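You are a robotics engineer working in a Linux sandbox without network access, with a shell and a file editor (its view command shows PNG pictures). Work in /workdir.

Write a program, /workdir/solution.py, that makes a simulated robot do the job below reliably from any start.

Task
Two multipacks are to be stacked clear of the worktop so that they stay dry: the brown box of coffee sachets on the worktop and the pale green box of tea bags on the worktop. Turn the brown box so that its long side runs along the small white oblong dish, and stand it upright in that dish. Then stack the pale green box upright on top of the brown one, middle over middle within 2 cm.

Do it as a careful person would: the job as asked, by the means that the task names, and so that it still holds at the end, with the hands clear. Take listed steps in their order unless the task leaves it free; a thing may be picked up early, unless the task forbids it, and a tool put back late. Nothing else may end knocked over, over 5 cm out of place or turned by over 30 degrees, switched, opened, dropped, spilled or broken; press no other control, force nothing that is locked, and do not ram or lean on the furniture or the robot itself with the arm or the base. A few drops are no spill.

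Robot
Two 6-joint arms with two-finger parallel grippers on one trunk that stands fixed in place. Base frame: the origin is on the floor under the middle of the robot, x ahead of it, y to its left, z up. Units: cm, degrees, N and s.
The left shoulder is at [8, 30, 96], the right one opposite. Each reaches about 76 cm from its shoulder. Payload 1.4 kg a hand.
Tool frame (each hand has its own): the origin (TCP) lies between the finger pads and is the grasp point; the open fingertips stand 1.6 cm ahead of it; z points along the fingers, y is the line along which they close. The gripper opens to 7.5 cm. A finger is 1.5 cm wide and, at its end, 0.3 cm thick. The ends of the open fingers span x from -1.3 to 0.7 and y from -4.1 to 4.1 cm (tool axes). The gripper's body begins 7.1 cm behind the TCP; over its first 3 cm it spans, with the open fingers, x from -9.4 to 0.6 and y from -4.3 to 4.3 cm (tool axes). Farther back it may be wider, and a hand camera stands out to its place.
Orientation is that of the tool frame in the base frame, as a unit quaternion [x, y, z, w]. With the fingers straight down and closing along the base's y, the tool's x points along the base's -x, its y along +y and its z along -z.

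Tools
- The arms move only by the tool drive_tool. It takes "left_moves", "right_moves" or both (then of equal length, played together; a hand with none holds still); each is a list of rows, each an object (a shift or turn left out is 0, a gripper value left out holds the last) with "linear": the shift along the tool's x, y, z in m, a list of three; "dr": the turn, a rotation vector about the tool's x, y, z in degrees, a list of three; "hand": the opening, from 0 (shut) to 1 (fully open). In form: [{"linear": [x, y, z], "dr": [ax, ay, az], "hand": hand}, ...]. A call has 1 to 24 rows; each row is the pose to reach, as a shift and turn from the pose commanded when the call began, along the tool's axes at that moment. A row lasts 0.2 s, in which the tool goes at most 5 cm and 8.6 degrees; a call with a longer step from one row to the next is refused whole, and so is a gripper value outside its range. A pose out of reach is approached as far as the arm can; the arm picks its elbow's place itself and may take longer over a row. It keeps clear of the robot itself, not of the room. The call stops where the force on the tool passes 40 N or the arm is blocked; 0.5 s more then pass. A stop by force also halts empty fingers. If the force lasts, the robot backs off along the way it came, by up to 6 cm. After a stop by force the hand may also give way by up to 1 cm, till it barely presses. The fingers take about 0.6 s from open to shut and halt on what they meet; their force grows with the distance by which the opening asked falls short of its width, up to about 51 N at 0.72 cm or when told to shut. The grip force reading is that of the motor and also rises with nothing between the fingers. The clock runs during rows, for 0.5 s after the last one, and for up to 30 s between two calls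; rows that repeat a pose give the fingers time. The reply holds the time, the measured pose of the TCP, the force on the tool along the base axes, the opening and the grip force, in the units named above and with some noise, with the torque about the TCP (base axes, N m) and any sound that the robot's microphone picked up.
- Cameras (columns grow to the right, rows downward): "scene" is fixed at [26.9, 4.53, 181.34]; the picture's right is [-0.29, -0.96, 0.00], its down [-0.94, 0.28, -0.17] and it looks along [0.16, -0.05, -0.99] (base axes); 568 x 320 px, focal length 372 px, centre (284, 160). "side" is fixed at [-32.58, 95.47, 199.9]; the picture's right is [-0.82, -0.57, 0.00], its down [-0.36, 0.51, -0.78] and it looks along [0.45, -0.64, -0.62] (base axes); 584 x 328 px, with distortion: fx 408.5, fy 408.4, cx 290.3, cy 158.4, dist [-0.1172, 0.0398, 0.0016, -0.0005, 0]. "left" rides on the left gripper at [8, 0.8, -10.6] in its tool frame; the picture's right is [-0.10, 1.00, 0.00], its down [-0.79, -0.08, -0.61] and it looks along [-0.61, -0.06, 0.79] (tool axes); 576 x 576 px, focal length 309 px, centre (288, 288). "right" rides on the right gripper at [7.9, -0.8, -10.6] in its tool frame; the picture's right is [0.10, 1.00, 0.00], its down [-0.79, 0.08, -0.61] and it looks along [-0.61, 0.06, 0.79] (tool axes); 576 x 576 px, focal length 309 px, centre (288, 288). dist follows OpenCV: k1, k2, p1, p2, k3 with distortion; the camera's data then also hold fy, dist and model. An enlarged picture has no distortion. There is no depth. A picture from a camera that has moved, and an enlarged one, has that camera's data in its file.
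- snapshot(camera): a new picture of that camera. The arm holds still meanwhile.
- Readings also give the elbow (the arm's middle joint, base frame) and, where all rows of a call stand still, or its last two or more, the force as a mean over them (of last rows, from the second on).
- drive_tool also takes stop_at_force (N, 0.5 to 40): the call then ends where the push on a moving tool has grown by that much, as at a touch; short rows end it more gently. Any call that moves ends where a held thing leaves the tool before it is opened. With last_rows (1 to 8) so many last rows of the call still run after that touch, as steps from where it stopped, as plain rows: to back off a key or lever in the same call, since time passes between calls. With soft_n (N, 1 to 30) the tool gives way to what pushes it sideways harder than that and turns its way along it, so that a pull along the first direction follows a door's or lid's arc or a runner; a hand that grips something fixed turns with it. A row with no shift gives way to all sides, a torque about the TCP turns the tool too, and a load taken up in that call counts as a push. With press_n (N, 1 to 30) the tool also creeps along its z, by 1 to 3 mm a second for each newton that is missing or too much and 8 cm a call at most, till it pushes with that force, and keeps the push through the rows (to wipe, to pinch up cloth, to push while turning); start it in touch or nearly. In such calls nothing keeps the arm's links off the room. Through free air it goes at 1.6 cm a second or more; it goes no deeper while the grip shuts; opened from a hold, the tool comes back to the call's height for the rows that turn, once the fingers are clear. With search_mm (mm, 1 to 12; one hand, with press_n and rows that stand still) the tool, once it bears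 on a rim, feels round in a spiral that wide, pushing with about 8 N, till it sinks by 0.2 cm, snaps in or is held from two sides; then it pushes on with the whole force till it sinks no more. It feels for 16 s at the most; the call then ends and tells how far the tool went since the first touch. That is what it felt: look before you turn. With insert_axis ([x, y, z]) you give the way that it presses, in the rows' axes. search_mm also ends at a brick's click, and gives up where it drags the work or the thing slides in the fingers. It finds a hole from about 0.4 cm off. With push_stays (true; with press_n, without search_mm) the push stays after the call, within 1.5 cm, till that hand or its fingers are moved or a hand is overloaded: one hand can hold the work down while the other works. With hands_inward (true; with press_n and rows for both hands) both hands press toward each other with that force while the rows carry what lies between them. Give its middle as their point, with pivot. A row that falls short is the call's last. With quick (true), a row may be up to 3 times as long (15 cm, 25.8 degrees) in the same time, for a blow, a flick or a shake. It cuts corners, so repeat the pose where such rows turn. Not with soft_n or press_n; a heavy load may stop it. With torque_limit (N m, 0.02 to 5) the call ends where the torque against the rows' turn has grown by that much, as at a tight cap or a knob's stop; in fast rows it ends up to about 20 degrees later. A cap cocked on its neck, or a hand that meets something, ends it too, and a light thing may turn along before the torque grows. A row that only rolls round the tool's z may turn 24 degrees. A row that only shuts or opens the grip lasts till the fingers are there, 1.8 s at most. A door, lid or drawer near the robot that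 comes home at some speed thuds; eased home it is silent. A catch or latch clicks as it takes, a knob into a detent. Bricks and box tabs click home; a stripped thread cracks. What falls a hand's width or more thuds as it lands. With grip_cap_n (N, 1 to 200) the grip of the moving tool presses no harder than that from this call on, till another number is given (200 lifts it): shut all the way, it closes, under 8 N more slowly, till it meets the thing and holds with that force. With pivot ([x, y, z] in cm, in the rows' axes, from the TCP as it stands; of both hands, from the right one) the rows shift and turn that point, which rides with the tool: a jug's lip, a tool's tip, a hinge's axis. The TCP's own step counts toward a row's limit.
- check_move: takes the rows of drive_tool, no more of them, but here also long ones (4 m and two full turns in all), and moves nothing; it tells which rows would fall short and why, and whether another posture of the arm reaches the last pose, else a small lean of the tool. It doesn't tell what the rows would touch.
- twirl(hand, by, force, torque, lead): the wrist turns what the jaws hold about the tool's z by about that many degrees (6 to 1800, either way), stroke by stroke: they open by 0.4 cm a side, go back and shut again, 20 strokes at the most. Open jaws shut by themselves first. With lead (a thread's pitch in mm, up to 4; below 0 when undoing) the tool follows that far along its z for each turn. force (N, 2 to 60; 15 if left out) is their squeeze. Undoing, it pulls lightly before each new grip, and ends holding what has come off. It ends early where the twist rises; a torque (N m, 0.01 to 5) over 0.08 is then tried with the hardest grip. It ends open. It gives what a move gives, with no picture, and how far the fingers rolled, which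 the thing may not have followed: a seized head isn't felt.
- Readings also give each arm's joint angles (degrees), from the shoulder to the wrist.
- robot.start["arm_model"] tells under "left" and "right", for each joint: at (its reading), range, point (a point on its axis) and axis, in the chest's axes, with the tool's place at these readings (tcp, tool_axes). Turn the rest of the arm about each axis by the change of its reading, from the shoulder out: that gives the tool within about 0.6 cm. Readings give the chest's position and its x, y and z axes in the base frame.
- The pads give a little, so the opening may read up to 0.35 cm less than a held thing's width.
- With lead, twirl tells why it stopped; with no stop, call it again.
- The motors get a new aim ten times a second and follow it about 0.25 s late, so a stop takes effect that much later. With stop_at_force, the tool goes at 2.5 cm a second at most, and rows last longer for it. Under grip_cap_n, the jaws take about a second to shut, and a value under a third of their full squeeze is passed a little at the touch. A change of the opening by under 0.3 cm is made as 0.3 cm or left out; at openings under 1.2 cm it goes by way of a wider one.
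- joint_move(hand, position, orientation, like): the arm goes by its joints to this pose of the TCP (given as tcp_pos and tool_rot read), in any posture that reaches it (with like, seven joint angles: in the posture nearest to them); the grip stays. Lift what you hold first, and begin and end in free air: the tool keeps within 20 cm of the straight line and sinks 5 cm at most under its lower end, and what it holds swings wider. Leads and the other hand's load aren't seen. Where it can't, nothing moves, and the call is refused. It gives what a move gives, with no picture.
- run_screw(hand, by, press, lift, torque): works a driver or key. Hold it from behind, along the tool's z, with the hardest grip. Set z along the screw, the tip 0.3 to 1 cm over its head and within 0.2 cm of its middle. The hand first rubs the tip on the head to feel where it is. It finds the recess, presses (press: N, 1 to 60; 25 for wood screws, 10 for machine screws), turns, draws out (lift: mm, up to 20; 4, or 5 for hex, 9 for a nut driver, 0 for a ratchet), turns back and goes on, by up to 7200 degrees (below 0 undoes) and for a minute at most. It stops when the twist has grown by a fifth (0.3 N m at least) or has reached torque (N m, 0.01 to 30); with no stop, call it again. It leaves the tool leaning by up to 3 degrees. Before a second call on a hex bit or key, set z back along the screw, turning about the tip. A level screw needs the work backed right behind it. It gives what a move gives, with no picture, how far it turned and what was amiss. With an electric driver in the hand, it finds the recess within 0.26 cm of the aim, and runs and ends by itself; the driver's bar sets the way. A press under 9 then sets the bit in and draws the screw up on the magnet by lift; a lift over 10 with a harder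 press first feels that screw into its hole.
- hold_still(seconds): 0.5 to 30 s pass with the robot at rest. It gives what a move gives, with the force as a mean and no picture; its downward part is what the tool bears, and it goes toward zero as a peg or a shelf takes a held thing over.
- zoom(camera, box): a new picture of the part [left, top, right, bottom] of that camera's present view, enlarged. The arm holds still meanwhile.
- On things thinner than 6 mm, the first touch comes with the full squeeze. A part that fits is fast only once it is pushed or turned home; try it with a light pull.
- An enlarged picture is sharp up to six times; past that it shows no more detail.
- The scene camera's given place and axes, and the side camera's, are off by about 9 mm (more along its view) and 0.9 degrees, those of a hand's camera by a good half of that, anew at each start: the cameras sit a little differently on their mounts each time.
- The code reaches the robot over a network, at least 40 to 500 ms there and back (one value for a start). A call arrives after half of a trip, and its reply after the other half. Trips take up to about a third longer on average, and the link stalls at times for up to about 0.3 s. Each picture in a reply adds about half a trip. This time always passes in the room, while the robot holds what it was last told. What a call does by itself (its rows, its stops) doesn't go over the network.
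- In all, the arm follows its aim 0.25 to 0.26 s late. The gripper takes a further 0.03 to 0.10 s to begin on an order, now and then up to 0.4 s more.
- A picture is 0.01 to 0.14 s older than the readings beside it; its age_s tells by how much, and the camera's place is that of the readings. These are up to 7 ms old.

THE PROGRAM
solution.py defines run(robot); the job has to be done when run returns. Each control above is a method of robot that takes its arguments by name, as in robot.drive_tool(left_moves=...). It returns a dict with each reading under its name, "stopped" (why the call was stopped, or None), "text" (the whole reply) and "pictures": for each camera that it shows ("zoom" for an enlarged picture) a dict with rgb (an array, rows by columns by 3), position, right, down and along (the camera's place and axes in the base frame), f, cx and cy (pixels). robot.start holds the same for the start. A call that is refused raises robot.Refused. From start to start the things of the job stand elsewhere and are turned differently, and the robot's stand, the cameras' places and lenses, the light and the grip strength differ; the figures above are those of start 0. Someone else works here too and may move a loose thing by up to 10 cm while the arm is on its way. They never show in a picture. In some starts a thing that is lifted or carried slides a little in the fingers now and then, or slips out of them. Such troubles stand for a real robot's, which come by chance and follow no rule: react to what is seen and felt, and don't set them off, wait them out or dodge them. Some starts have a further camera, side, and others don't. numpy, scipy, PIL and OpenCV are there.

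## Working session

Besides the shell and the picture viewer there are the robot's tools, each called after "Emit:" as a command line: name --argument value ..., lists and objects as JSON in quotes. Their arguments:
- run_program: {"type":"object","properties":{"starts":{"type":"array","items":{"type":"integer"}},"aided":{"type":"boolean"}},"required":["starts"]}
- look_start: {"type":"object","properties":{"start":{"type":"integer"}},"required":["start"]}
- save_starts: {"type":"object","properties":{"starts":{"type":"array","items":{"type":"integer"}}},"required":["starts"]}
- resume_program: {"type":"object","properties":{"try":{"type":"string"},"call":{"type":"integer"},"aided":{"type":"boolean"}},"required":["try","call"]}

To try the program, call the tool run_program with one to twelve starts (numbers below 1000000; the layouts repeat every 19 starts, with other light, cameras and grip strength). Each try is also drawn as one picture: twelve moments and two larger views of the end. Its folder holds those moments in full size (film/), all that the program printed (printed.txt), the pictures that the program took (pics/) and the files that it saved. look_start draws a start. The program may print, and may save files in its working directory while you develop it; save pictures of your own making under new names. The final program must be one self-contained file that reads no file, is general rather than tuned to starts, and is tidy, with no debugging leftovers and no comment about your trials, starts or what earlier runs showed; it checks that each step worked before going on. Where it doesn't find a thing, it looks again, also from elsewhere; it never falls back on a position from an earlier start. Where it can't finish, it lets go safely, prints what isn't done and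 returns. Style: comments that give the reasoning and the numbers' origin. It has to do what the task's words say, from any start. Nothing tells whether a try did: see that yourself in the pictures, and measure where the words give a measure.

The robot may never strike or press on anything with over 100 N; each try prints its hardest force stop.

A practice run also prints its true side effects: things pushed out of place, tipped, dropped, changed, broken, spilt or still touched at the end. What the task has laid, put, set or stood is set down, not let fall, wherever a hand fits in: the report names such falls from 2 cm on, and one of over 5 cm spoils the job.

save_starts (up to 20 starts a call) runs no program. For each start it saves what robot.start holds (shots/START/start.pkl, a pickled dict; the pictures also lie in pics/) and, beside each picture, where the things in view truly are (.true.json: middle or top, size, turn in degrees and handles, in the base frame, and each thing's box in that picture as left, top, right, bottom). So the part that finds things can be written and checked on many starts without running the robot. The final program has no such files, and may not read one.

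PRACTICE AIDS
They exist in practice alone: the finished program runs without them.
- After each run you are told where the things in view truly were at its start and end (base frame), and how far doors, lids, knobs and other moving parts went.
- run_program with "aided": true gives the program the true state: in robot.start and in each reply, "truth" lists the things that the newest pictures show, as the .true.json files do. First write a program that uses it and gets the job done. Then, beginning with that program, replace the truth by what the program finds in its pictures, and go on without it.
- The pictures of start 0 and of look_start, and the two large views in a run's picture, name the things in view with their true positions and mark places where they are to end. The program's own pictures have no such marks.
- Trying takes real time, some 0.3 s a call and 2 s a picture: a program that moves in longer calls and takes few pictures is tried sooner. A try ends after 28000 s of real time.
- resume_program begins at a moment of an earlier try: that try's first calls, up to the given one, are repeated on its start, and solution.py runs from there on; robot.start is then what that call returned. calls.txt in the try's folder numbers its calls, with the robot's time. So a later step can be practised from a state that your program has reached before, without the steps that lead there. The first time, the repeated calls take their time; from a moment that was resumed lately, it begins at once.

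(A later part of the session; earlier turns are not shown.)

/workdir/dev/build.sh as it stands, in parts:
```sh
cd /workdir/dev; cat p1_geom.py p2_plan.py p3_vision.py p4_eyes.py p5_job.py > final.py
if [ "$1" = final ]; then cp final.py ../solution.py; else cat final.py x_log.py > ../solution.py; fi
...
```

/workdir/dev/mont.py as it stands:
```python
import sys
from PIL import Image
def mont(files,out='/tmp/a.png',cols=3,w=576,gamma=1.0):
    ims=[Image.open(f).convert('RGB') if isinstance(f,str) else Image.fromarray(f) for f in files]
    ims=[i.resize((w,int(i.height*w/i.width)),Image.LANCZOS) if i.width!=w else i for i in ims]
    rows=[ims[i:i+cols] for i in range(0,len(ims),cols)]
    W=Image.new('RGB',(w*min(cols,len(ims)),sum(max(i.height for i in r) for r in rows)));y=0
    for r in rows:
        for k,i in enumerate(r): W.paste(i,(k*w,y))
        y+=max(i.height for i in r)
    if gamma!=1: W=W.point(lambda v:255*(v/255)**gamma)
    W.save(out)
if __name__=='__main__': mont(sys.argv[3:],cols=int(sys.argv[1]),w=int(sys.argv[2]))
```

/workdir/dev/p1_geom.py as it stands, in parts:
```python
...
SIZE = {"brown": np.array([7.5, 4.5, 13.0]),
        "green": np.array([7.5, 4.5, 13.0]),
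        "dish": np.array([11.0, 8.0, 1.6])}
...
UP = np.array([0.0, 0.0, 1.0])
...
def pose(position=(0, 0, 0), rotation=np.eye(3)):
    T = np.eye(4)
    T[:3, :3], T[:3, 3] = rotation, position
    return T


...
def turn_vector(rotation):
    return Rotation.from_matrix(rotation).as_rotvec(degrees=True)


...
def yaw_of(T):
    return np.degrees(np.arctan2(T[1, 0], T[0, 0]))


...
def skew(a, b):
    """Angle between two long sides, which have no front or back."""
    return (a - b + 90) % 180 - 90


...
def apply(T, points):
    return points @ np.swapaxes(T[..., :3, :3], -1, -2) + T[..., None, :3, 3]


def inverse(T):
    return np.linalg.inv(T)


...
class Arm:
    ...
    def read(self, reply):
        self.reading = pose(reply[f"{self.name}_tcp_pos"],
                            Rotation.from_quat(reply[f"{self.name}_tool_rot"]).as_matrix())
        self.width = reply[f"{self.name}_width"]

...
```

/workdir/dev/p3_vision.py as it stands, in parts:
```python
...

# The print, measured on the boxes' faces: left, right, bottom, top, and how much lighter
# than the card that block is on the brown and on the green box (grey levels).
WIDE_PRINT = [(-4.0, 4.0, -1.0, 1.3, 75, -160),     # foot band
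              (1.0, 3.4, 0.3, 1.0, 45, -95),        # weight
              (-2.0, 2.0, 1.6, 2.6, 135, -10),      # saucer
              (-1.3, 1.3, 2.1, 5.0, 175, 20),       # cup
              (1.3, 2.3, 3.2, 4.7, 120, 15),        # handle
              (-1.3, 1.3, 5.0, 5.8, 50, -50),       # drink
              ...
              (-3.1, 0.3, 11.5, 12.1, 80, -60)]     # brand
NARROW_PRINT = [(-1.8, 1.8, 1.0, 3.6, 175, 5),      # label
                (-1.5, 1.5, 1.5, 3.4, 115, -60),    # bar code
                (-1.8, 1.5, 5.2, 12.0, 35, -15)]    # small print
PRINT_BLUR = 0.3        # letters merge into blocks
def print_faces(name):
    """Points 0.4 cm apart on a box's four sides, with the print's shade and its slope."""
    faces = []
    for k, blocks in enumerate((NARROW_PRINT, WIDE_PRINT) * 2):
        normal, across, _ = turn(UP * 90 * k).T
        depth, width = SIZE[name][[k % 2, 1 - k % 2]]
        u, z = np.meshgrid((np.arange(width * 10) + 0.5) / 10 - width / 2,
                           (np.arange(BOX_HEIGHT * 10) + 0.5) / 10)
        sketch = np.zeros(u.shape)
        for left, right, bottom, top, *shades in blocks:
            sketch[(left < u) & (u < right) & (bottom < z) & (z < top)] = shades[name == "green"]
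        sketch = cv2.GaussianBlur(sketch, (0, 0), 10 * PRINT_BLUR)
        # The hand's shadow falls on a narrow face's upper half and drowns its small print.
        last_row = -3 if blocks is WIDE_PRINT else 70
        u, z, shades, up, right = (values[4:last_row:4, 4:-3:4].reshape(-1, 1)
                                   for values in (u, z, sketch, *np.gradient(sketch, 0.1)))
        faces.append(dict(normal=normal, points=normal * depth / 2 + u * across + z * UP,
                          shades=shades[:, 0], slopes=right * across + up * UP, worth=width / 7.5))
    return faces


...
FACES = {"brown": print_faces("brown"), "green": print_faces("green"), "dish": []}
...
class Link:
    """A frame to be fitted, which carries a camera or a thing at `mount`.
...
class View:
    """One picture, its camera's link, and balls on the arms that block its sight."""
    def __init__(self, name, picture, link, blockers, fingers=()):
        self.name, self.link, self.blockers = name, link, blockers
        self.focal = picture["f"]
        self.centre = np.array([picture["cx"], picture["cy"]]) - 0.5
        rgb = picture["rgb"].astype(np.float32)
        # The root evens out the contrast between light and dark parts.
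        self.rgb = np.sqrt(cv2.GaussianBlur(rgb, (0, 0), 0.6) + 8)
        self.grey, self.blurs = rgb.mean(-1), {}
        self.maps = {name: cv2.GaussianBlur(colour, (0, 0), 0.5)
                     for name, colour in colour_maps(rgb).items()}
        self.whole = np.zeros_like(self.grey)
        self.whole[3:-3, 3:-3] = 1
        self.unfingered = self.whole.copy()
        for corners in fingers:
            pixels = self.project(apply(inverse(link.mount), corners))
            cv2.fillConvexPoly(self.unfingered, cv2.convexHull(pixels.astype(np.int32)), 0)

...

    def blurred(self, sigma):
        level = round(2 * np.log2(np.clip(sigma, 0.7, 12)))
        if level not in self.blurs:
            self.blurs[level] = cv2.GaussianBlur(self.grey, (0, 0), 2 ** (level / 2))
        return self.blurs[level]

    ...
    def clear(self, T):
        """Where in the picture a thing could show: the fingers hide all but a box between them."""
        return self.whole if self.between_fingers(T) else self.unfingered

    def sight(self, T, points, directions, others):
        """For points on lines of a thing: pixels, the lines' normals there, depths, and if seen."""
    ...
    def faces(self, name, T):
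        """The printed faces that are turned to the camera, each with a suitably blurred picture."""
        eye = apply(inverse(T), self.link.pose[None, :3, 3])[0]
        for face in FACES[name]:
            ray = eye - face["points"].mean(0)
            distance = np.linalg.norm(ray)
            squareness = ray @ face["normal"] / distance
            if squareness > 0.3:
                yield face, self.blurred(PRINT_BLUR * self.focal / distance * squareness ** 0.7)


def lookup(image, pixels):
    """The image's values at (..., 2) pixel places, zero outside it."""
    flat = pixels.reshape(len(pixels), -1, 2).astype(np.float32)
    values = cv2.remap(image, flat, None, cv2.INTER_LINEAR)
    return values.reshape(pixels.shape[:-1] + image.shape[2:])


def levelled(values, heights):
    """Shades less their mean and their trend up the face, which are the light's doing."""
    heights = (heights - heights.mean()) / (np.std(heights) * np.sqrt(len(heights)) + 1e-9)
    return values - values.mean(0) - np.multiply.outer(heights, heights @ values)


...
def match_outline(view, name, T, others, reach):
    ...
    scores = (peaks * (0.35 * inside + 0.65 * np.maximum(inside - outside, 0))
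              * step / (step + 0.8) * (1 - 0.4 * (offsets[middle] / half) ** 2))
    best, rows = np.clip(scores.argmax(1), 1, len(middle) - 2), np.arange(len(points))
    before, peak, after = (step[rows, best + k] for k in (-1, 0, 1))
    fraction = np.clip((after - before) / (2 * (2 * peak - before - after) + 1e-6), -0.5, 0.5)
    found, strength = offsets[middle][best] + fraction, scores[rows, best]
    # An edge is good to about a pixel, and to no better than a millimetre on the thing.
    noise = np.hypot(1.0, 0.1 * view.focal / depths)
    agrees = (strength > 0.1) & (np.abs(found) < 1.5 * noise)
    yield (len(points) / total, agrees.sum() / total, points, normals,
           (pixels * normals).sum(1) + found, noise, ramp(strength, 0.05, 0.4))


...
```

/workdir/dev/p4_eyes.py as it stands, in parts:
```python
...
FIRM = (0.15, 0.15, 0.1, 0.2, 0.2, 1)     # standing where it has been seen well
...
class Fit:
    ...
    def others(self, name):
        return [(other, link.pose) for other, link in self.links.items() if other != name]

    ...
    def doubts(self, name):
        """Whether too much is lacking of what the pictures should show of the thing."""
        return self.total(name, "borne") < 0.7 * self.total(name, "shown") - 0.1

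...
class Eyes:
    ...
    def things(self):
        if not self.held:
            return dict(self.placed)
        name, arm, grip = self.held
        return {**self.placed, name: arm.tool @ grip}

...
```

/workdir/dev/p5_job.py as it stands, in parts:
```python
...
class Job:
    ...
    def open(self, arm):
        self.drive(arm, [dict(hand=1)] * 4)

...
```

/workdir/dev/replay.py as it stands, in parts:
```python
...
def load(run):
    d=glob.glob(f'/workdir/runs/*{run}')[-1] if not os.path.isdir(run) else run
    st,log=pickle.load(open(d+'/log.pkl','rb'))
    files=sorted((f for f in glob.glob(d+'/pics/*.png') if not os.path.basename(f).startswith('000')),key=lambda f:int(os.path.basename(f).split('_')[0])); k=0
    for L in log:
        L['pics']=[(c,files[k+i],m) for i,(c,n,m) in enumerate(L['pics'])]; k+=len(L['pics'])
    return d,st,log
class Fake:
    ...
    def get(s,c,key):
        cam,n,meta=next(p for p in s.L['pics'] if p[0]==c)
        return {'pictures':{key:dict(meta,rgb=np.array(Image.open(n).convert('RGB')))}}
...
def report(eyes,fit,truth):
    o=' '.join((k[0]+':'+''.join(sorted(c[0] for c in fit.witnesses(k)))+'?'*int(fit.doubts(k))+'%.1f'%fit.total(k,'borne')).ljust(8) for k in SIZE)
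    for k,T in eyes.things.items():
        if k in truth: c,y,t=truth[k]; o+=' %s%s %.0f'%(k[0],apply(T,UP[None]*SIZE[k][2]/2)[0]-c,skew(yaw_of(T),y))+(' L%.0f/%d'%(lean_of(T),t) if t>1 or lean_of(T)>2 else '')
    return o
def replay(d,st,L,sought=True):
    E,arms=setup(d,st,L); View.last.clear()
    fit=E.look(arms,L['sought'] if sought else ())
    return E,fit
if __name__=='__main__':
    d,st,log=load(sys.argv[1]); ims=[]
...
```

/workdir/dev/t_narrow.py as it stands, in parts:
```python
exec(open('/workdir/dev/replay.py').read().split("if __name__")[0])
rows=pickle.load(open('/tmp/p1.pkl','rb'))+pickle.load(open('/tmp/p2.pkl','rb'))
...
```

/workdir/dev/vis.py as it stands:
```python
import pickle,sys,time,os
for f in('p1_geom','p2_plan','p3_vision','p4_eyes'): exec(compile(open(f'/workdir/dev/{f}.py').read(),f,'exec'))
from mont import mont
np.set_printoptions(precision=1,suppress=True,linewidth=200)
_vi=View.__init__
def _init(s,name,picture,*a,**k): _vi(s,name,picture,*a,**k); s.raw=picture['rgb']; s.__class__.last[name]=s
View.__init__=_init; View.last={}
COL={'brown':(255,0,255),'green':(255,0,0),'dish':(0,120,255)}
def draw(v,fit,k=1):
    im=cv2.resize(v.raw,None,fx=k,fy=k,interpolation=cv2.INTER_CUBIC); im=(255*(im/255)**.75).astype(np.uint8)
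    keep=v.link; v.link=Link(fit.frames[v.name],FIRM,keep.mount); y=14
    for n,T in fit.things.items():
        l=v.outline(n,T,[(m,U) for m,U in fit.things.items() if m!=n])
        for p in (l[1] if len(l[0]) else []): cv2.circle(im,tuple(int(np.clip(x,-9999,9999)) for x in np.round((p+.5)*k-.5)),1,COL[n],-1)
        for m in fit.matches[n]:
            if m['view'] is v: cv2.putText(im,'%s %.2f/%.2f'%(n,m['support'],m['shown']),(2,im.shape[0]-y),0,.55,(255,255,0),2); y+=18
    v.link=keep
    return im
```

View /tmp/a.png

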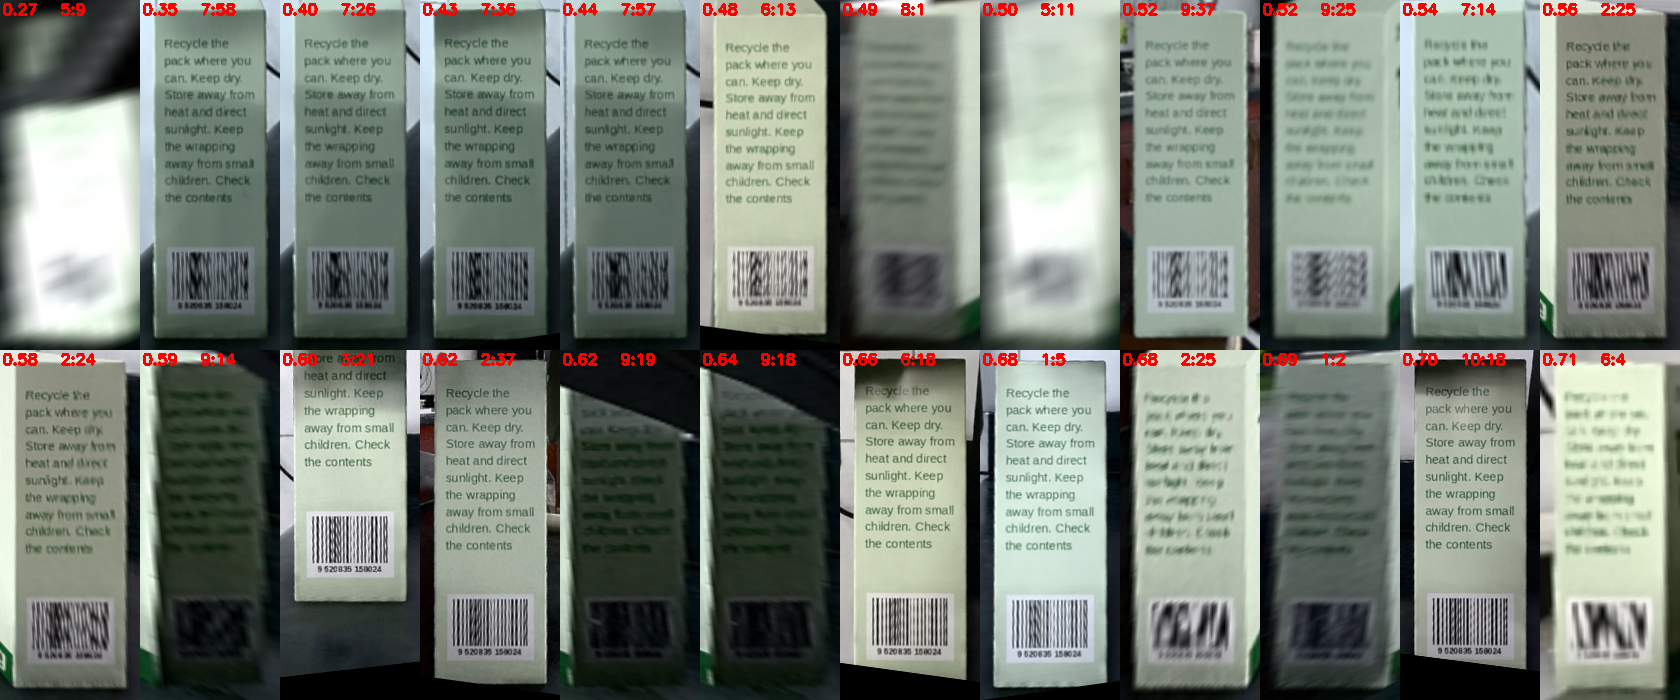

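```bash
cd /workdir/dev; cat > t_narrow2.py <<'EOF'
exec(open('/workdir/dev/replay.py').read().split("if __name__")[0])
out=[]
for run in sys.argv[2:]:
    d,st,log=load(run)
    for i,L in enumerate(log):
        E,fit=replay(d,st,L,False)
        for v in View.last.values():
            v.link=Link(fit.frames[v.name],FIRM,v.link.mount)
            for n,T in fit.things.items():
                if n=='dish' or n not in L['truth']: continue
                m=[m for m in fit.matches[n] if m['view'] is v]
                if not m or m[0]['support']<.5: continue
                eye=apply(inverse(T),v.link.pose[None,:3,3])[0]
                for face,grey in v.faces(n,T):
                    pixels,_,depths,seen=v.sight(T,face['points'],UP,fit.others(n)); seen&=lookup(v.clear(T),pixels)>.99
                    if seen.mean()<.9: continue
                    lv=[k for k,g in v.blurs.items() if g is grey][0]
                    rgb=lookup(cv2.GaussianBlur(v.raw.astype(np.float32),(0,0),2**(lv/2)),pixels)
                    out.append((run,i,v.name,n,face['worth']>.9,seen,rgb))
pickle.dump(out,open(sys.argv[1],'wb'))
EOF
(OMP_NUM_THREADS=1 python3 t_narrow2.py /tmp/q1.pkl 007_start{1,2,3,4,5,6} &  OMP_NUM_THREADS=1 python3 t_narrow2.py /tmp/q2.pkl 006_start0 007_start{7,8,9,10,11,12}; wait)
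cat > t_narrow3.py <<'EOF'
exec(open('/workdir/dev/vis.py').read())
D=pickle.load(open('/tmp/q1.pkl','rb'))+pickle.load(open('/tmp/q2.pkl','rb'))
np.set_printoptions(precision=2)
for n,wide in(('green',False),('green',True),('brown',False)):
    S=[x for x in D if x[3]==n and x[4]==wide]; face=FACES[n][1 if wide else 0]; h=face['points'][:,2]
    blocks=WIDE_PRINT if wide else NARROW_PRINT
    basis=[]
    for k in range(len(blocks)):
        keep=list(blocks); blocks[:]=[(*b[:4],float(j==k),float(j==k)) for j,b in enumerate(keep)]; basis.append(print_faces(n)[1 if wide else 0]['shades']); blocks[:]=keep
    B=np.array(basis).T
    for a in(-.33,0,.5,1,2,4,8):
        w=np.array([-a,1+2*a,-a])
        Y=[]
        for x in S:
            y=np.zeros(len(h)); y[x[5]]=levelled(x[6][x[5]]@w,h[x[5]]); Y.append(y/np.linalg.norm(y))
        Y=np.array(Y); mean=Y.mean(0); Bl=levelled(B,h); c=np.linalg.lstsq(Bl,mean,rcond=None)[0]; p=Bl@c; p/=np.linalg.norm(p)
        sc=np.median([np.std(x[6][x[5]]@w) for x in S])*np.sqrt(len(h))
        print(n,wide,len(S),a,'fit',np.percentile(Y@p,[1,5,10,25,50]),'mean',np.percentile(Y@mean/np.linalg.norm(mean),[5,50]),np.round(c*sc) if not wide else '')
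EOF
python3 t_narrow3.py
```

```text
green False 422 -0.33 fit [0.51 0.6  0.64 0.72 0.81] mean [0.75 0.9 ] [ 23. -48. -32.]
green False 422 0 fit [0.57 0.66 0.7  0.77 0.84] mean [0.79 0.92] [ 14. -62. -31.]
green False 422 0.5 fit [0.59 0.74 0.78 0.83 0.88] mean [0.84 0.94] [ -1. -84. -29.]
green False 422 1 fit [0.54 0.78 0.84 0.87 0.9 ] mean [0.86 0.95] [ -17. -104.  -26.]
green False 422 2 fit [0.46 0.78 0.85 0.91 0.93] mean [0.85 0.96] [ -49. -143.  -18.]
green False 422 4 fit [0.33 0.76 0.83 0.93 0.96] mean [0.81 0.97] [-113. -217.   -1.]
green False 422 8 fit [0.19 0.73 0.79 0.94 0.97] mean [0.78 0.98] [-241. -367.   31.]
green True 185 -0.33 fit [0.73 0.79 0.81 0.87 0.96] mean [0.81 0.97] 
green True 185 0 fit [0.68 0.76 0.78 0.86 0.95] mean [0.77 0.97] 
green True 185 0.5 fit [0.56 0.65 0.69 0.85 0.94] mean [0.7  0.95] 
green True 185 1 fit [0.43 0.56 0.59 0.81 0.89] mean [0.57 0.91] 
green True 185 2 fit [0.18 0.39 0.44 0.69 0.79] mean [0.47 0.82] 
green True 185 4 fit [0.48 0.55 0.67 0.74 0.83] mean [0.59 0.87] 
green True 185 8 fit [0.66 0.71 0.76 0.8  0.88] mean [0.73 0.92] 
brown False 142 -0.33 fit [0.64 0.71 0.73 0.88 0.96] mean [0.81 0.97] [179. 109.  36.]
brown False 142 0 fit [0.64 0.72 0.74 0.88 0.96] mean [0.81 0.97] [179. 110.  38.]
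brown False 142 0.5 fit [0.67 0.72 0.74 0.89 0.96] mean [0.82 0.97] [180. 113.  41.]
brown False 142 1 fit [0.67 0.73 0.75 0.89 0.96] mean [0.82 0.97] [180. 114.  43.]
brown False 142 2 fit [0.68 0.74 0.75 0.88 0.96] mean [0.83 0.97] [180. 117.  48.]
brown False 142 4 fit [0.67 0.75 0.76 0.87 0.95] mean [0.83 0.96] [180. 123.  56.]
brown False 142 8 fit [0.66 0.72 0.75 0.84 0.92] mean [0.81 0.94] [182. 136.  69.]
```

```bash
cd /workdir/runs; for r in 007_start2 007_start3 007_start5 007_start11 007_start1; do echo == $r; grep -v '^     #' $r/trace.txt | grep -B3 -A4 -E 'TROUBLE|STOP' | cut -c1-150; done; grep -c . 007_start5/trace.txt; grep -E '^#|->' 007_start5/trace.txt | cut -c1-60 | tr '\n' ';'
```

```text
== 007_start2
#6 t=22 pick green right False tilt 50 [45.1  8.5 80.2] 91
  L1 #9 0.2s b:l1.0   g:lr3.5  d:l1.0   g[0.5 0.4 0.1] 1 b[0.7 0.5 0. ] 1 d[0.5 0.2 0.1] -0
  L2 #11 1.0s b:0.0    g:?0.8   d:0.0    g[0.5 0.4 0.1] 1 b[0.7 0.5 0. ] 1 d[0.5 0.2 0.1] -0
   TROUBLE the green box is not where it was
#11 t=27 back_off
#13 t=33 survey
  L3 #18 0.4s b:lrs4.7 g:lrs4.0 d:lrs3.0 g[0.6 0.5 0. ] 1 b[0.6 0.8 0.1] 1 d[0.6 0.5 0.1] -0
#19 t=42 pick green right False tilt 50 [45.1  8.7 80. ] 91
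--
#101 t=116 carry
  L23 #103 0.2s b:lr2.4  g:lr1.4  d:l1.0   d[0.4 0.4 0. ] -0 g[0.5 0.6 0. ] -1 b[ 0.7  0.1 -0.3] 1
  L24 #109 0.2s b:?0.3   g:lr2.7  d:l1.0   d[0.4 0.4 0. ] -0 g[ 0.5  0.5 -0. ] -0 b[-0.6  0.5  3.7] -2 L1/19
   TROUBLE the brown box is not seen in the hand
#109 t=122 back_off
#110 t=123 plan_anew
#110 t=123 survey
  L25 #114 0.3s b:l1.7   g:lrs5.6 d:ls1.8  d[0.4 0.7 0.3] 1 g[ 0.4  0.6 -0.1] 0 b[0.6 0.7 0.2] -2 L15/16
== 007_start3
  L22 #105 0.1s b:0.0    g:r0.7   d:0.0    g[1.2 0.  0. ] -0 d[ 1.1 -0.4  0. ] 1 b[1.3 0.2 0. ] 0
#110 t=120 carry
  L23 #112 1.2s b:?0.6   g:r1.2   d:l0.5   d[ 1.1 -0.4 -0. ] 1 b[1.3 0.2 0. ] 0 g[1.5 0.1 3.5] -2
   TROUBLE the place for the green box is not where it was
#112 t=120 back_off
#113 t=123 plan_anew
#113 t=123 survey
  L24 #117 0.2s b:ls2.0  g:rs?1.7 d:ls1.1  d[1.7 0.1 0.1] 1 b[ 1.6  0.2 -0. ] 2 g[ 1.  -0.5  3.3] -1 L2/1
== 007_start5
== 007_start11
  L14 #69 0.2s b:r1.9   g:lr2.7  d:0.1    g[0.9 0.4 0.2] -1 d[1.  0.4 0. ] -2 b[0.6 0.4 0. ] -0
  L15 #72 0.1s b:0.0    g:l1.2   d:0.0    g[0.9 0.4 0.2] -1 d[1.  0.4 0. ] -2 b[0.6 0.4 0. ] -0
  L16 #75 1.2s b:0.0    g:?0.6   d:0.0    g[0.9 0.4 0.2] -1 d[1.  0.4 0. ] -2 b[0.6 0.4 0. ] -0
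   TROUBLE the green box is not where it was
#75 t=80 back_off
#77 t=86 survey
  L17 #82 0.3s b:lrs4.4 g:lrs3.1 d:lrs2.2 g[ 0.4 -0.1  0.2] -0 d[0.5 0.  0.1] -0 b[ 0.5  0.1 -0. ] 0
#83 t=95 pick green right True tilt 75 [40.3 -3.4 93.4] 20
== 007_start1
210
#2 t=9 survey;#5 t=9 pick green left False tilt 75 [69.6 19.1 80. ] -14;#25 t=51 carry;#32 t=59 set_down;#42 t=67 touch_down;   -> True;#54 t=79 release;#59 t=86 survey;#64 t=99 pick brown right False tilt 55 [63.5 -9.7 80.5] -15;#80 t=122 carry;#88 t=132 set_down;#97 t=138 touch_down;   -> True;#111 t=152 release;#116 t=160 survey;#122 t=174 pick brown left True tilt 70 [57.1  4.3 80.6] -52;#143 t=203 carry;#153 t=214 set_down;#161 t=219 touch_down;   -> True;#173 t=232 release;#178 t=239 survey;#184 t=252 pick green left True tilt 60 [57.   4.3 93.4] -52;#204 t=279 carry;#214 t=292 set_down;#222 t=297 touch_down;   -> True;#235 t=311 release;#240 t=318 survey;
```

```bash
cd /workdir/runs; sed -n '/#101 t=116 carry/,/release/p' 007_start2/trace.txt | cut -c1-140; cd ../dev;  OMP_NUM_THREADS=1 python3 replay.py 007_start2 23 24n | cut -c1-200; cp /tmp/a.png /tmp/b.png; OMP_NUM_THREADS=1 python3 replay.py 007_start3 23n | cut -c1-200; python3 -c "
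from mont import mont
from PIL import Image
a=Image.open('/tmp/a.png');b=Image.open('/tmp/b.png');import numpy as np
a=np.array(a);b=np.array(b)
mont([b[:576,:576],b[:576,576:1152],b[:576,1152:],b[576:,:576],a[:,:576],a[:,576:]],cols=3,w=500)"
```

```text
#101 t=116 carry
  L23 #103 0.2s b:lr2.4  g:lr1.4  d:l1.0   d[0.4 0.4 0. ] -0 g[0.5 0.6 0. ] -1 b[ 0.7  0.1 -0.3] 1
     #104 r go 12.3/28 miss [ 0.4 -0.1  0.5]/1.9 w4.46 m57
     #105 r go 0.6/2 miss [ 0.3 -0.1  0.4]/1.5 w4.46 m57
     #106 r go 0.5/2 miss [ 0.  -0.   0.4]/0.6 w4.46 m58
     #107 r go 0.4/1 miss [-0.   0.1  0.3]/0.3 w4.46 m58
  L24 #109 0.2s b:?0.3   g:lr2.7  d:l1.0   d[0.4 0.4 0. ] -0 g[ 0.5  0.5 -0. ] -0 b[-0.6  0.5  3.7] -2 L1/19
   TROUBLE the brown box is not seen in the hand
#109 t=122 back_off
     #110 r go 2.0/0 miss [-0.6 -0.3 -1.7]/3.1 w4.46 m60
#110 t=123 plan_anew
#110 t=123 survey
     #111 l go 8.5/41 miss [ 0.1 -0.3 -0.2]/1.4 w7.50 m27
  L25 #114 0.3s b:l1.7   g:lrs5.6 d:ls1.8  d[0.4 0.7 0.3] 1 g[ 0.4  0.6 -0.1] 0 b[0.6 0.7 0.2] -2 L15/16
     #115 l go 13.2/36 miss [0.3 0.3 0.2]/1.3 w7.50 m35
#115 t=129 carry
  L26 #117 0.3s b:lr2.0  g:lr4.0  d:l1.0   d[0.4 0.6 0.1] 0 g[ 0.4  0.6 -0.1] 0 b[ 0.5  0.5 -0.1] -2 L15/16
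     #118 r go 4.5/20 miss [-0.1  0.1  1. ]/1.8 w4.46 m42
     #119 r go 1.0/2 miss [0.1 0.1 0.1]/0.0 w4.46 m41
  L27 #121 0.3s b:lr2.1  g:lr4.3  d:l1.0   d[0.8 0.4 0.1] 1 g[ 0.6  0.7 -0.1] 1 b[ 0.9  0.6 -0. ] -1 L2/2
     #122 r go 4.1/11 miss [ 0.4  0.2 -0.3]/0.4 w4.46 m34
     #123 r go 0.6/0 miss [0.1 0.1 0.1]/0.1 w4.46 m33
#123 t=135 set_down
  L28 #126 0.3s b:lr2.0  g:lrs4.6 d:ls1.2  d[0.8 0.6 0.1] 0 g[ 0.7  0.6 -0.1] 1 b[ 0.8  0.3 -0.1] -1
     #127 r go 2.0/1 miss [-0.2 -0.2  0. ]/0.4 w4.46 m36
  L29 #130 0.3s b:lr2.0  g:lrs4.6 d:ls1.2  d[0.7 0.6 0.1] 0 g[ 0.7  0.5 -0.1] 1 b[ 0.8  0.3 -0.1] -2
#130 t=137 touch_down
     #131 r go 0.5/1 miss [0.  0.1 0.3]/0.4 w4.46 m37
     #132 r go 0.4/0 miss [-0.1 -0.  -0. ]/0.2 w4.46 m38
     #133 r go 0.4/0 miss [0.  0.1 0.3]/0.7 w4.46 m39
     #134 r go 0.4/1 miss [-0.1  0.   0.1]/0.4 w4.46 m39
     #135 r go 0.4/0 miss [ 0.1 -0.1 -0.1]/0.1 w4.46 m40
     #136 r go 0.4/0 miss [0.1 0.  0.2]/0.2 w4.46 m40
     #137 r go 0.4/0 miss [ 0.  -0.   0.1]/0.1 w4.46 m41
     #138 r go 0.4/0 miss [ 0.1 -0.1  0.3]/0.3 w4.45 m41
     #139 r go 0.4/0 miss [ 0.1 -0.1  0.4]/0.7 w4.45 m42
     #140 r go 0.4/1 miss [ 0.2 -0.1  0.4]/0.6 w4.45 m42
  L30 #143 0.3s b:l1.6   g:lrs4.5 d:ls1.2  d[0.7 0.5 0.1] -0 g[ 0.7  0.6 -0.1] 1 b[ 0.7  0.4 -0.1] -1
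   -> True
#143 t=146 release
23 carry b:lr2.4  g:lr1.4  d:l1.0   d[0.4 0.4 0. ] -0 g[0.5 0.6 0. ] -1 b[ 0.7  0.1 -0.3] 1
     dish [('left', '1.00/1.00')]
     green [('left', '0.98/0.72'), ('right', '0.73/0.92')]
     brown [('left', '0.95/1.65'), ('right', '1.00/0.84')]
24 carry b:?0.3   g:lr2.7  d:l1.0   d[0.4 0.4 0. ] -0 g[ 0.5  0.5 -0. ] -0 b[-0.6  0.5  3.7] -2 L1/19
     dish [('left', '1.00/1.00')]
     green [('left', '0.95/0.72'), ('right', '0.86/2.37')]
     brown [('left', '0.15/1.46'), ('right', '0.08/0.82')]
23 carry b:?0.6   g:r1.2   d:l0.5   d[ 1.1 -0.4 -0. ] 1 b[1.3 0.2 0. ] 0 g[1.5 0.1 3.5] -2
     dish [('left', '0.75/0.62')]
     brown [('left', '0.40/1.60')]
     green [('left', '0.06/0.57'), ('right', '1.00/1.21')]
```

View /tmp/a.png

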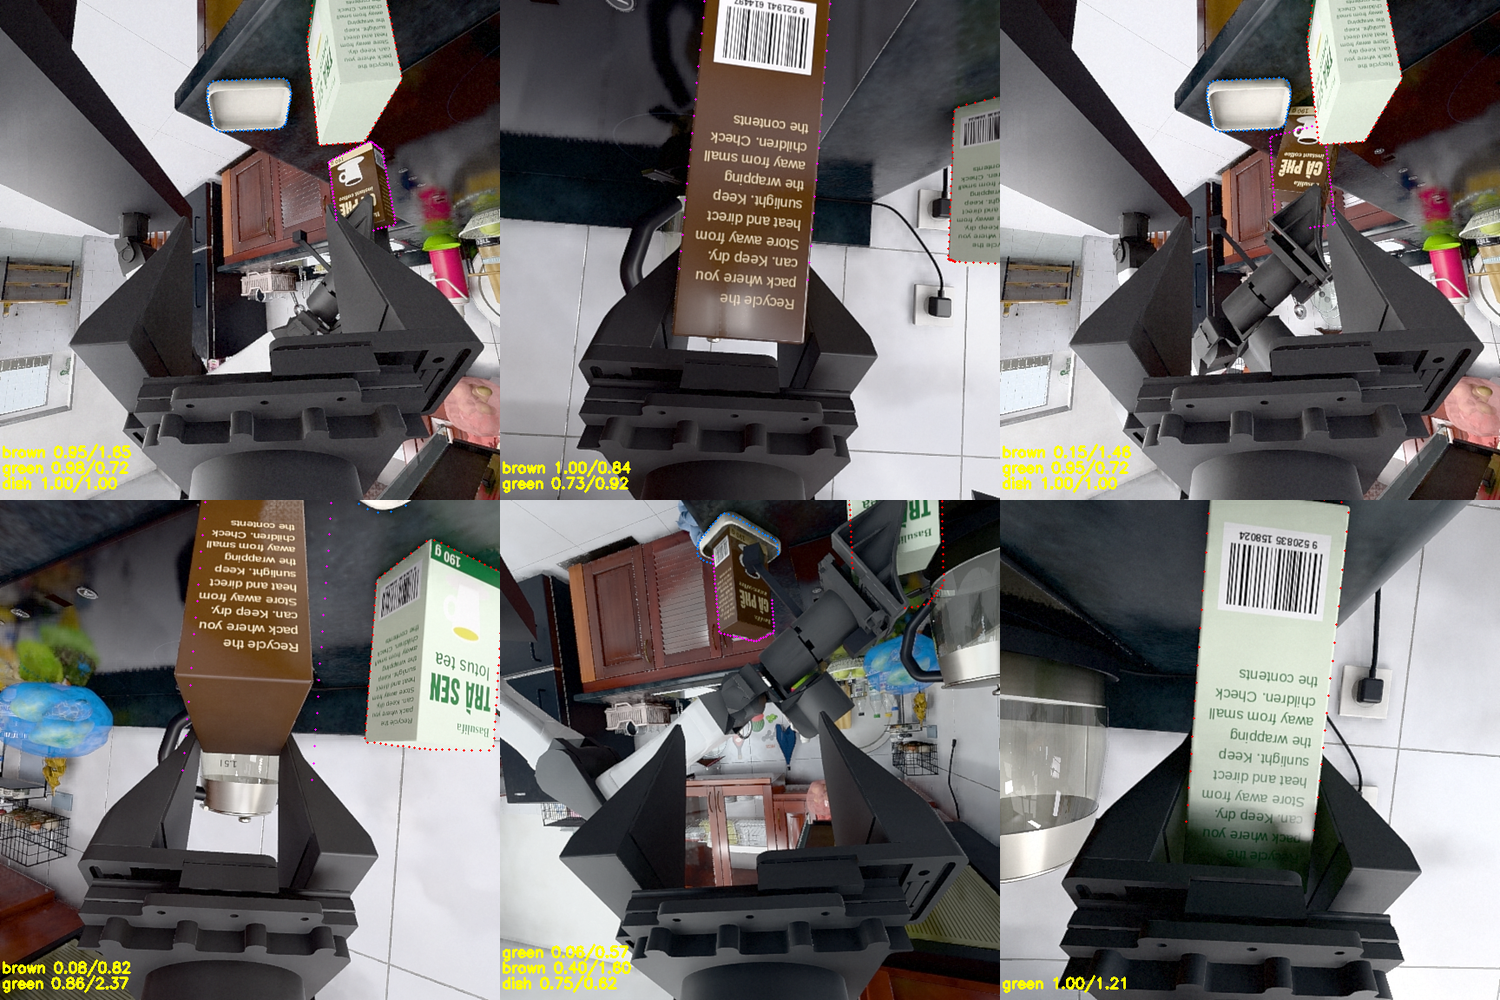

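```bash
cd /workdir/dev; python3 - <<'EOF'
s=open('p3_vision.py').read()
s=s.replace('''# The print, measured on the boxes' faces: left, right, bottom, top, and how much lighter
# than the card that block is on the brown and on the green box (grey levels).
''','''# The print, measured on the boxes' faces: left, right, bottom, top, and how much lighter
# than the card that block is on the brown and on the green box (grey levels). A bar code blurs
# to the grey of the green card, so the narrow faces are read with green weighted up.
PLAIN, GREENED = (1 / 3, 1 / 3, 1 / 3), (-1, 3, -1)
''')
s=s.replace('''NARROW_PRINT = [(-1.8, 1.8, 1.0, 3.6, 175, 5),      # label
                (-1.5, 1.5, 1.5, 3.4, 115, -60),    # bar code
                (-1.8, 1.5, 5.2, 12.0, 35, -15)]    # small print''','''NARROW_PRINT = [(-1.8, 1.8, 1.0, 3.6, 180, -20),    # label
                (-1.5, 1.5, 1.5, 3.4, 115, -105),   # bar code
                (-1.8, 1.5, 5.2, 12.0, 40, -25)]    # small print''')
s=s.replace('''                          shades=shades[:, 0], slopes=right * across + up * UP, worth=width / 7.5))''','''                          shades=shades[:, 0], slopes=right * across + up * UP, worth=width / 7.5,
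                          mix=PLAIN if blocks is WIDE_PRINT else GREENED))''')
s=s.replace('''        self.grey, self.blurs = rgb.mean(-1), {}
''','''        self.blurs = {}
        self.greys = {mix: rgb @ np.float32(mix) for mix in (PLAIN, GREENED)}
''')
s=s.replace("self.whole = np.zeros_like(self.grey)","self.whole = np.zeros(rgb.shape[:2], np.float32)")
s=s.replace('''    def blurred(self, sigma):
        level = round(2 * np.log2(np.clip(sigma, 0.7, 12)))
        if level not in self.blurs:
            self.blurs[level] = cv2.GaussianBlur(self.grey, (0, 0), 2 ** (level / 2))
        return self.blurs[level]''','''    def blurred(self, mix, sigma):
        level = round(2 * np.log2(np.clip(sigma, 0.7, 12)))
        if (mix, level) not in self.blurs:
            self.blurs[mix, level] = cv2.GaussianBlur(self.greys[mix], (0, 0), 2 ** (level / 2))
        return self.blurs[mix, level]''')
s=s.replace('''                yield face, self.blurred(PRINT_BLUR * self.focal / distance * squareness ** 0.7)''','''                sigma = PRINT_BLUR * self.focal / distance * squareness ** 0.7
                yield face, self.blurred(face["mix"], sigma)''')
s=s.replace('''    agrees = (strength > 0.1) & (np.abs(found) < 1.5 * noise)
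''','''    # An edge with the thing's own colour beyond it is no outline of it.
    agrees = (strength > 0.1) & (np.abs(found) < 1.5 * noise) & (outside[rows, best] < 0.75)
''')
open('p3_vision.py','w').write(s)
EOF
cat > t_all.py <<'EOF'
"""replay all looks; writes summary rows"""
exec(open('/workdir/dev/replay.py').read().split("if __name__")[0])
from multiprocessing import Pool
def one(run):
    d,st,log=load(run); out=[]
    for i,L in enumerate(log):
        if ONLY and L['tag'] not in ONLY: continue
        t=time.process_time(); E,fit=replay(d,st,L); t=time.process_time()-t
        err={k:apply(T,UP[None]*SIZE[k][2]/2)[0]-L['truth'][k][0] for k,T in E.things.items() if k in L['truth']}
        yaw={k:skew(yaw_of(T),L['truth'][k][1]) for k,T in E.things.items() if k in L['truth']}
        chi={v.name:np.linalg.norm(turn_vector(v.link.expected[:3,:3].T@fit.frames[v.name][:3,:3]))/v.link.spread[3] for v in View.last.values()}
        chi2={v.name:np.linalg.norm((inverse(v.link.expected)@fit.frames[v.name])[:3,3])/v.link.spread[0] for v in View.last.values()}
        out.append(dict(run=run,i=i,tag=L['tag'],t=t,err=err,yaw=yaw,doubts=[k for k in fit.things if fit.doubts(k)],text=report(E,fit,L['truth']),chi={k:np.hypot(chi[k],chi2[k]) for k in chi},
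            sup={(k,m['view'].name):(m['support'],m['shown']) for k in fit.matches for m in fit.matches[k]}))
    return out
ONLY=os.environ.get('ONLY','').split()
if __name__=='__main__':
    runs=[os.path.basename(p) for a in sys.argv[1:] for p in sorted(glob.glob('/workdir/runs/'+a)) if os.path.exists(p+'/log.pkl')]
    with Pool(2) as p: R=[r for o in p.map(one,runs,1) for r in o]
    pickle.dump(R,open('/tmp/all.pkl','wb'))
    np.set_printoptions(precision=2)
    P=[50,90,99,100]
    print(len(R),'time',np.percentile([r['t'] for r in R],P))
    rel=lambda r: max([np.linalg.norm(a-b) for a in r['err'].values() for b in r['err'].values()]+[0])
    ry=lambda r: max([abs(a-b) for a in r['yaw'].values() for b in r['yaw'].values()]+[0])
    print('rel',np.percentile([rel(r) for r in R],P),'yaw',np.percentile([ry(r) for r in R],P),'chi',np.percentile([c for r in R for k,c in r['chi'].items() if k!='scene'],P),'scene',np.percentile([c for r in R for k,c in r['chi'].items() if k=='scene'],P))
    for k in SIZE: print(k,'support',np.percentile([v[0] for r in R for (n,c),v in r['sup'].items() if n==k and c!='scene' and v[1]>.5],[1,5,10,25,50]))
    bad=[r for r in R if r['doubts'] or rel(r)>1.2 or ry(r)>4.5 or max(r['chi'].values())>5.5]
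    print(len(bad),'bad')
    for r in bad[:int(os.environ.get('N',30))]: print(r['run'].replace('_start',':'),r['i'],r['tag'][:5],r['text'],'chi %.1f'%max(r['chi'].values()))
EOF
OMP_NUM_THREADS=1 python3 t_all.py '00[67]*'
```

```text
492 time [ 0.22  0.33  8.29 11.46]
rel [0.31 0.61 3.5  3.87] yaw [1.17 2.81 5.47 6.78] chi [0.73 2.12 5.05 7.88] scene [0.48 1.36 2.85 3.2 ]
brown support [0.63 0.76 0.79 0.85 0.92]
green support [0.39 0.78 0.84 0.91 0.97]
dish support [0.63 0.7  0.74 0.84 0.95]
32 bad
007:1 13 surve b:lrs4.3 g:lrs7.4 d:lr1.9  b[ 0.2 -0.   0. ] 1 d[ 0.3 -0.2 -0.1] -0 g[ 0.3 -0.   0. ] 1 chi 7.9
007:11 2 pick b:r1.3   g:r2.2   d:?0.0   g[0.6 0.2 0.1] 0 b[ 0.6  0.1 -0. ] -1 d[ 0.7  0.2 -0. ] -1 chi 0.3
007:11 24 carry b:l1.6   g:r?0.5  d:l0.6   d[ 0.5 -0.   0.1] -1 b[ 0.5  0.1 -0. ] -1 g[0.4 0.3 2.4] 1 chi 0.4
007:11 28 set_d b:l1.6   g:lr1.8  d:l0.6   d[ 0.5 -0.   0.1] -2 b[ 0.4  0.1 -0. ] -2 g[ 1.  -0.4 -0.1] 4 L0/2 chi 0.9
007:12 8 carry b:?0.2   g:lr2.7  d:l1.0   b[ 0.5 -0.4 -0.1] -1 d[ 0.6 -0.3  0. ] -1 g[ 0.6 -0.2  0.2] 0 chi 0.6
007:12 12 touch b:s1.9   g:lr2.5  d:ls0.9  b[ 0.4 -0.3 -0.1] -0 d[ 0.6 -0.4  0. ] -0 g[ 1.8 -0.6 -0.5] 4 chi 2.4
007:2 24 carry b:?0.1   g:lr3.0  d:l1.0   d[0.4 0.4 0. ] -0 g[ 0.5  0.5 -0. ] -0 b[-0.6  0.6  3.7] -2 L0/19 chi 2.0
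007:3 1 pick b:lr3.3  g:lr3.3  d:l?0.8  g[ 1.  -0.4  0.1] 0 b[ 1.2 -0.6  0. ] -3 d[ 1.2 -0.4  0.1] 0 chi 3.1
007:3 12 set_d b:lr3.0  g:ls2.0  d:l?0.5  g[ 1.3 -0.2 -0. ] 0 d[ 0.7 -0.8  0. ] -1 b[ 1.  -0.4 -0.2] -1 L0/2 chi 1.3
007:3 16 surve b:lrs4.0 g:lrs4.1 d:lrs2.1 g[ 1.3 -0.3 -0.1] -0 d[ 1.2 -0.1 -0.1] 0 b[ 1.2 -0.  -0.2] 1 chi 6.3
007:3 23 carry b:?0.7   g:r1.2   d:l0.4   d[ 1.1 -0.4 -0. ] 1 b[1.3 0.2 0. ] 0 g[1.5 0.1 3.5] -1 chi 0.4
007:3 24 surve b:ls2.1  g:rs?1.6 d:ls1.0  d[1.7 0.1 0.1] 1 b[ 1.6  0.2 -0. ] 1 g[ 1.  -0.5  3.4] -1 chi 2.0
007:3 25 carry b:l1.1   g:r?1.3  d:l0.5   d[ 1.5 -0.1  0.1] 1 b[ 1.7  0.3 -0. ] 1 g[ 1.1 -0.6  3.4] -1 chi 1.9
007:3 26 carry b:l1.9   g:r?1.2  d:l0.5   d[ 1.5 -0.2  0. ] 1 b[1.7 0.4 0. ] 1 g[ 0.1 -1.4  2.9] -2 L1/2 chi 0.3
007:3 27 set_d b:l1.8   g:rs?1.7 d:l0.5   d[ 1.5 -0.2  0. ] 2 b[1.7 0.4 0. ] 1 g[-0.1 -0.9  2.7] -1 L3/3 chi 3.6
007:3 28 set_d b:l1.7   g:lrs4.0 d:l0.5   d[ 1.4 -0.4  0. ] 1 b[1.6 0.3 0.1] 0 g[1.4 0.3 0.3] -1 L2/2 chi 6.9
007:3 32 surve b:lr3.1  g:lrs4.3 d:lrs2.1 d[ 1.6  0.3 -0. ] 1 b[ 1.5  0.3 -0.1] -0 g[ 1.3  0.3 -0.2] 0 chi 5.8
007:4 1 pick b:l1.2   g:lr2.9  d:l0.6   g[ 1.  -0.6  0. ] 4 b[ 1.3 -0.5 -0.1] -1 d[ 1.2 -0.7  0. ] 0 chi 2.8
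007:4 3 pick b:l1.2   g:lr3.0  d:l0.6   g[ 0.8 -0.4  0. ] 6 b[ 1.3 -0.4 -0. ] -1 d[ 1.1 -0.6  0. ] 1 chi 2.9
007:4 5 pick b:l1.2   g:lr3.1  d:l0.6   g[ 0.6 -0.3  0.1] 6 b[ 1.2 -0.2 -0. ] -1 d[ 0.9 -0.4  0. ] 1 chi 2.7
007:4 6 surve b:lrs3.8 g:lr3.2  d:lrs2.8 g[ 0.6 -0.2  0.1] 6 b[ 0.9 -0.2  0. ] -0 d[ 0.8 -0.3  0.2] 1 chi 1.3
007:4 7 pick b:l1.2   g:lr3.1  d:l0.6   g[ 0.5 -0.1  0.1] 5 b[ 1.  -0.1 -0. ] -0 d[ 0.8 -0.4  0.1] 1 chi 2.6
007:5 14 pick b:r1.4   g:r1.5   d:r0.8   b[ 0.4 -0.4 -0.1] 1 d[ 0.1 -0.3 -0. ] 1 g[0.1 0.2 0.1] -4 chi 0.2
007:5 15 pick b:r0.9   g:r1.3   d:r0.7   b[ 0.4 -0.4 -0.1] 1 d[ 0.1 -0.3 -0. ] 1 g[0.1 0.2 0.1] -4 chi 0.3
007:5 16 pick b:r1.0   g:r1.1   d:r0.5   b[ 0.4 -0.4 -0.1] 1 d[ 0.1 -0.2 -0. ] 1 g[0.2 0.2 0.1] -3 chi 0.0
007:5 17 pick b:r0.8   g:r0.9   d:r0.4   b[ 0.5 -0.4 -0.1] 1 d[ 0.  -0.2 -0. ] 1 g[0.2 0.1 0.1] -3 chi 0.2
007:5 25 pick b:lr3.6  g:?0.4   d:r0.8   d[-0.2  0.2  0. ] 0 g[-0.4  0.2  0.1] 1 b[-0.1  0.1 -0. ] 1 chi 3.0
007:5 32 carry b:lr2.4  g:?0.1   d:r0.7   d[-0.2  0.2 -0. ] 0 g[-0.4  0.2  0.2] 2 b[-0.1  0.  -0.1] 1 chi 1.6
007:8 2 surve b:lrs3.8 g:lrs4.3 d:lrs2.9 g[ 0.8 -0.7  0.2] -1 b[ 0.5 -0.8  0.3] -1 d[ 0.5 -0.7  0.4] -0 chi 6.4
007:8 21 pick b:r1.1   g:r1.2   d:0.2    b[ 0.4 -0.7 -0.1] -1 d[ 0.8 -0.5 -0. ] -0 g[ 0.9 -0.2  0.1] 4 chi 0.6
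```

```bash
cd /workdir/runs; sed -n '/L21 /,/L29 /p' 007_start3/trace.txt | cut -c1-140; cd ../dev;  OMP_NUM_THREADS=1 python3 replay.py 007_start3 22 24 26 27 | cut -c1-200
```

```text
  L21 #103 0.1s b:0.0    g:r0.8   d:0.0    g[1.3 0.  0. ] -0 d[ 1.1 -0.4  0. ] 1 b[1.3 0.2 0. ] 0
     #104 r go 2.6/0 miss [0.1 0.1 0.1]/0.0 w7.50 m39
  L22 #105 0.1s b:0.0    g:r0.7   d:0.0    g[1.2 0.  0. ] -0 d[ 1.1 -0.4  0. ] 1 b[1.3 0.2 0. ] 0
     #107 r go 1.2/0 miss [-0.  -0.  -1.1]/0.2 w4.41 m38
     #108 r go 1.4/0 miss [-0.2 -0.1 -1.3]/1.8 w4.52 m37
     #109 r go 3.3/2 miss [-0.4 -0.3 -1.1]/2.4 w4.41 m35
     #110 r go 1.2/2 miss [-0.3 -0.1 -0.9]/1.6 w4.41 m35
#110 t=120 carry
  L23 #112 1.2s b:?0.6   g:r1.2   d:l0.5   d[ 1.1 -0.4 -0. ] 1 b[1.3 0.2 0. ] 0 g[1.5 0.1 3.5] -2
   TROUBLE the place for the green box is not where it was
#112 t=120 back_off
     #113 r go 2.0/0 miss [ 0.  -0.  -0.1]/0.2 w4.41 m34
#113 t=123 plan_anew
#113 t=123 survey
     #114 l go 8.1/20 miss [-0.1 -0.4  0. ]/1.0 w7.50 m22
  L24 #117 0.2s b:ls2.0  g:rs?1.7 d:ls1.1  d[1.7 0.1 0.1] 1 b[ 1.6  0.2 -0. ] 2 g[ 1.  -0.5  3.3] -1 L2/1
     #118 l go 8.1/20 miss [ 0.2  0.4 -0.1]/0.8 w7.50 m34
#118 t=127 carry
  L25 #120 0.2s b:l1.1   g:r1.4   d:l0.5   d[ 1.5 -0.1  0.1] 1 b[ 1.7  0.3 -0. ] 1 g[ 1.  -0.5  3.4] -1
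     #121 r go 16.5/34 miss [-0.4 -0.2 -0.2]/0.8 w4.41 m44
     #122 r go 0.5/1 miss [-0.2 -0.1  1.1]/1.5 w4.41 m42
     #123 r go 1.1/1 miss [-0.1 -0.1  0.5]/0.4 w4.41 m41
     #124 r go 0.5/0 miss [ 0.  -0.1  0.1]/0.2 w4.41 m41
  L26 #126 0.2s b:l1.9   g:r?1.2  d:l0.6   d[ 1.5 -0.2  0. ] 1 b[1.7 0.4 0. ] 1 g[ 0.1 -1.5  2.9] -2 L1/2
     #127 r go 8.2/23 miss [ 0.3  0.9 -0.9]/1.3 w4.41 m48
     #128 r go 1.3/1 miss [-0.1 -0.   0.1]/0.4 w4.41 m47
#128 t=138 set_down
  L27 #131 0.3s b:l1.8   g:rs?1.7 d:l0.5   d[ 1.5 -0.2  0. ] 1 b[1.7 0.4 0. ] 1 g[-0.1 -0.9  2.7] -1 L3/3
     #132 r go 2.0/3 miss [ 0.1 -0.2  0.8]/1.0 w4.41 m48
     #133 r go 0.9/1 miss [-0.  -0.3  0.8]/1.2 w4.41 m48
     #134 r go 0.8/1 miss [ 0.  -0.2  0.7]/1.2 w4.41 m48
     #135 r go 0.7/1 miss [ 0.1 -0.2  0.6]/1.1 w4.41 m48
  L28 #138 0.3s b:l1.7   g:lrs3.9 d:l0.5   d[ 1.4 -0.4  0. ] 1 b[1.6 0.3 0.1] 0 g[1.4 0.3 0.3] -1 L2/2
     #139 r go 2.6/2 miss [ 0.6  0.7 -1.5]/1.0 w4.41 m49
     #140 r go 1.8/1 miss [-0.6 -0.1 -1.3]/3.1 w4.41 m50
     #141 r go 1.5/3 miss [-0.3  0.  -0.3]/1.2 w4.41 m49
     #142 r go 0.4/1 miss [-0.2 -0.1 -0.2]/0.6 w4.41 m49
  L29 #145 0.3s b:l1.7   g:lrs3.8 d:l0.5   d[ 1.4 -0.4  0. ] 1 b[1.5 0.3 0.1] 1 g[1.5 0.5 0.2] -0 L1/2
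22 pick b:0.0    g:r0.7   d:0.0    g[ 1.3  0.  -0. ] -0 d[ 1.1 -0.4  0. ] 1 b[1.3 0.2 0. ] 0
     green [('right', '0.82/0.90')]
     dish []
     brown []
24 survey b:ls2.1  g:rs?1.6 d:ls1.0  d[1.7 0.1 0.1] 1 b[ 1.6  0.2 -0. ] 1 g[ 1.  -0.5  3.4] -1
     dish [('left', '0.73/0.69'), ('scene', '0.86/0.60')]
     brown [('left', '0.97/1.59'), ('scene', '0.78/0.65')]
     green [('left', '0.01/1.46'), ('right', '1.00/1.23'), ('scene', '1.00/0.33')]
26 carry b:l1.9   g:r?1.2  d:l0.5   d[ 1.5 -0.2  0. ] 1 b[1.7 0.4 0. ] 1 g[ 0.1 -1.4  2.9] -2 L1/2
     dish [('left', '0.68/0.69')]
     brown [('left', '0.97/2.00')]
     green [('left', '0.00/2.02'), ('right', '1.00/1.23')]
27 set_down b:l1.8   g:rs?1.7 d:l0.5   d[ 1.5 -0.2  0. ] 2 b[1.7 0.4 0. ] 1 g[-0.1 -0.9  2.7] -1 L3/3
     dish [('left', '0.73/0.69')]
     brown [('left', '0.91/2.00')]
     green [('left', '0.01/2.32'), ('right', '1.00/1.23'), ('scene', '0.92/0.48')]
```

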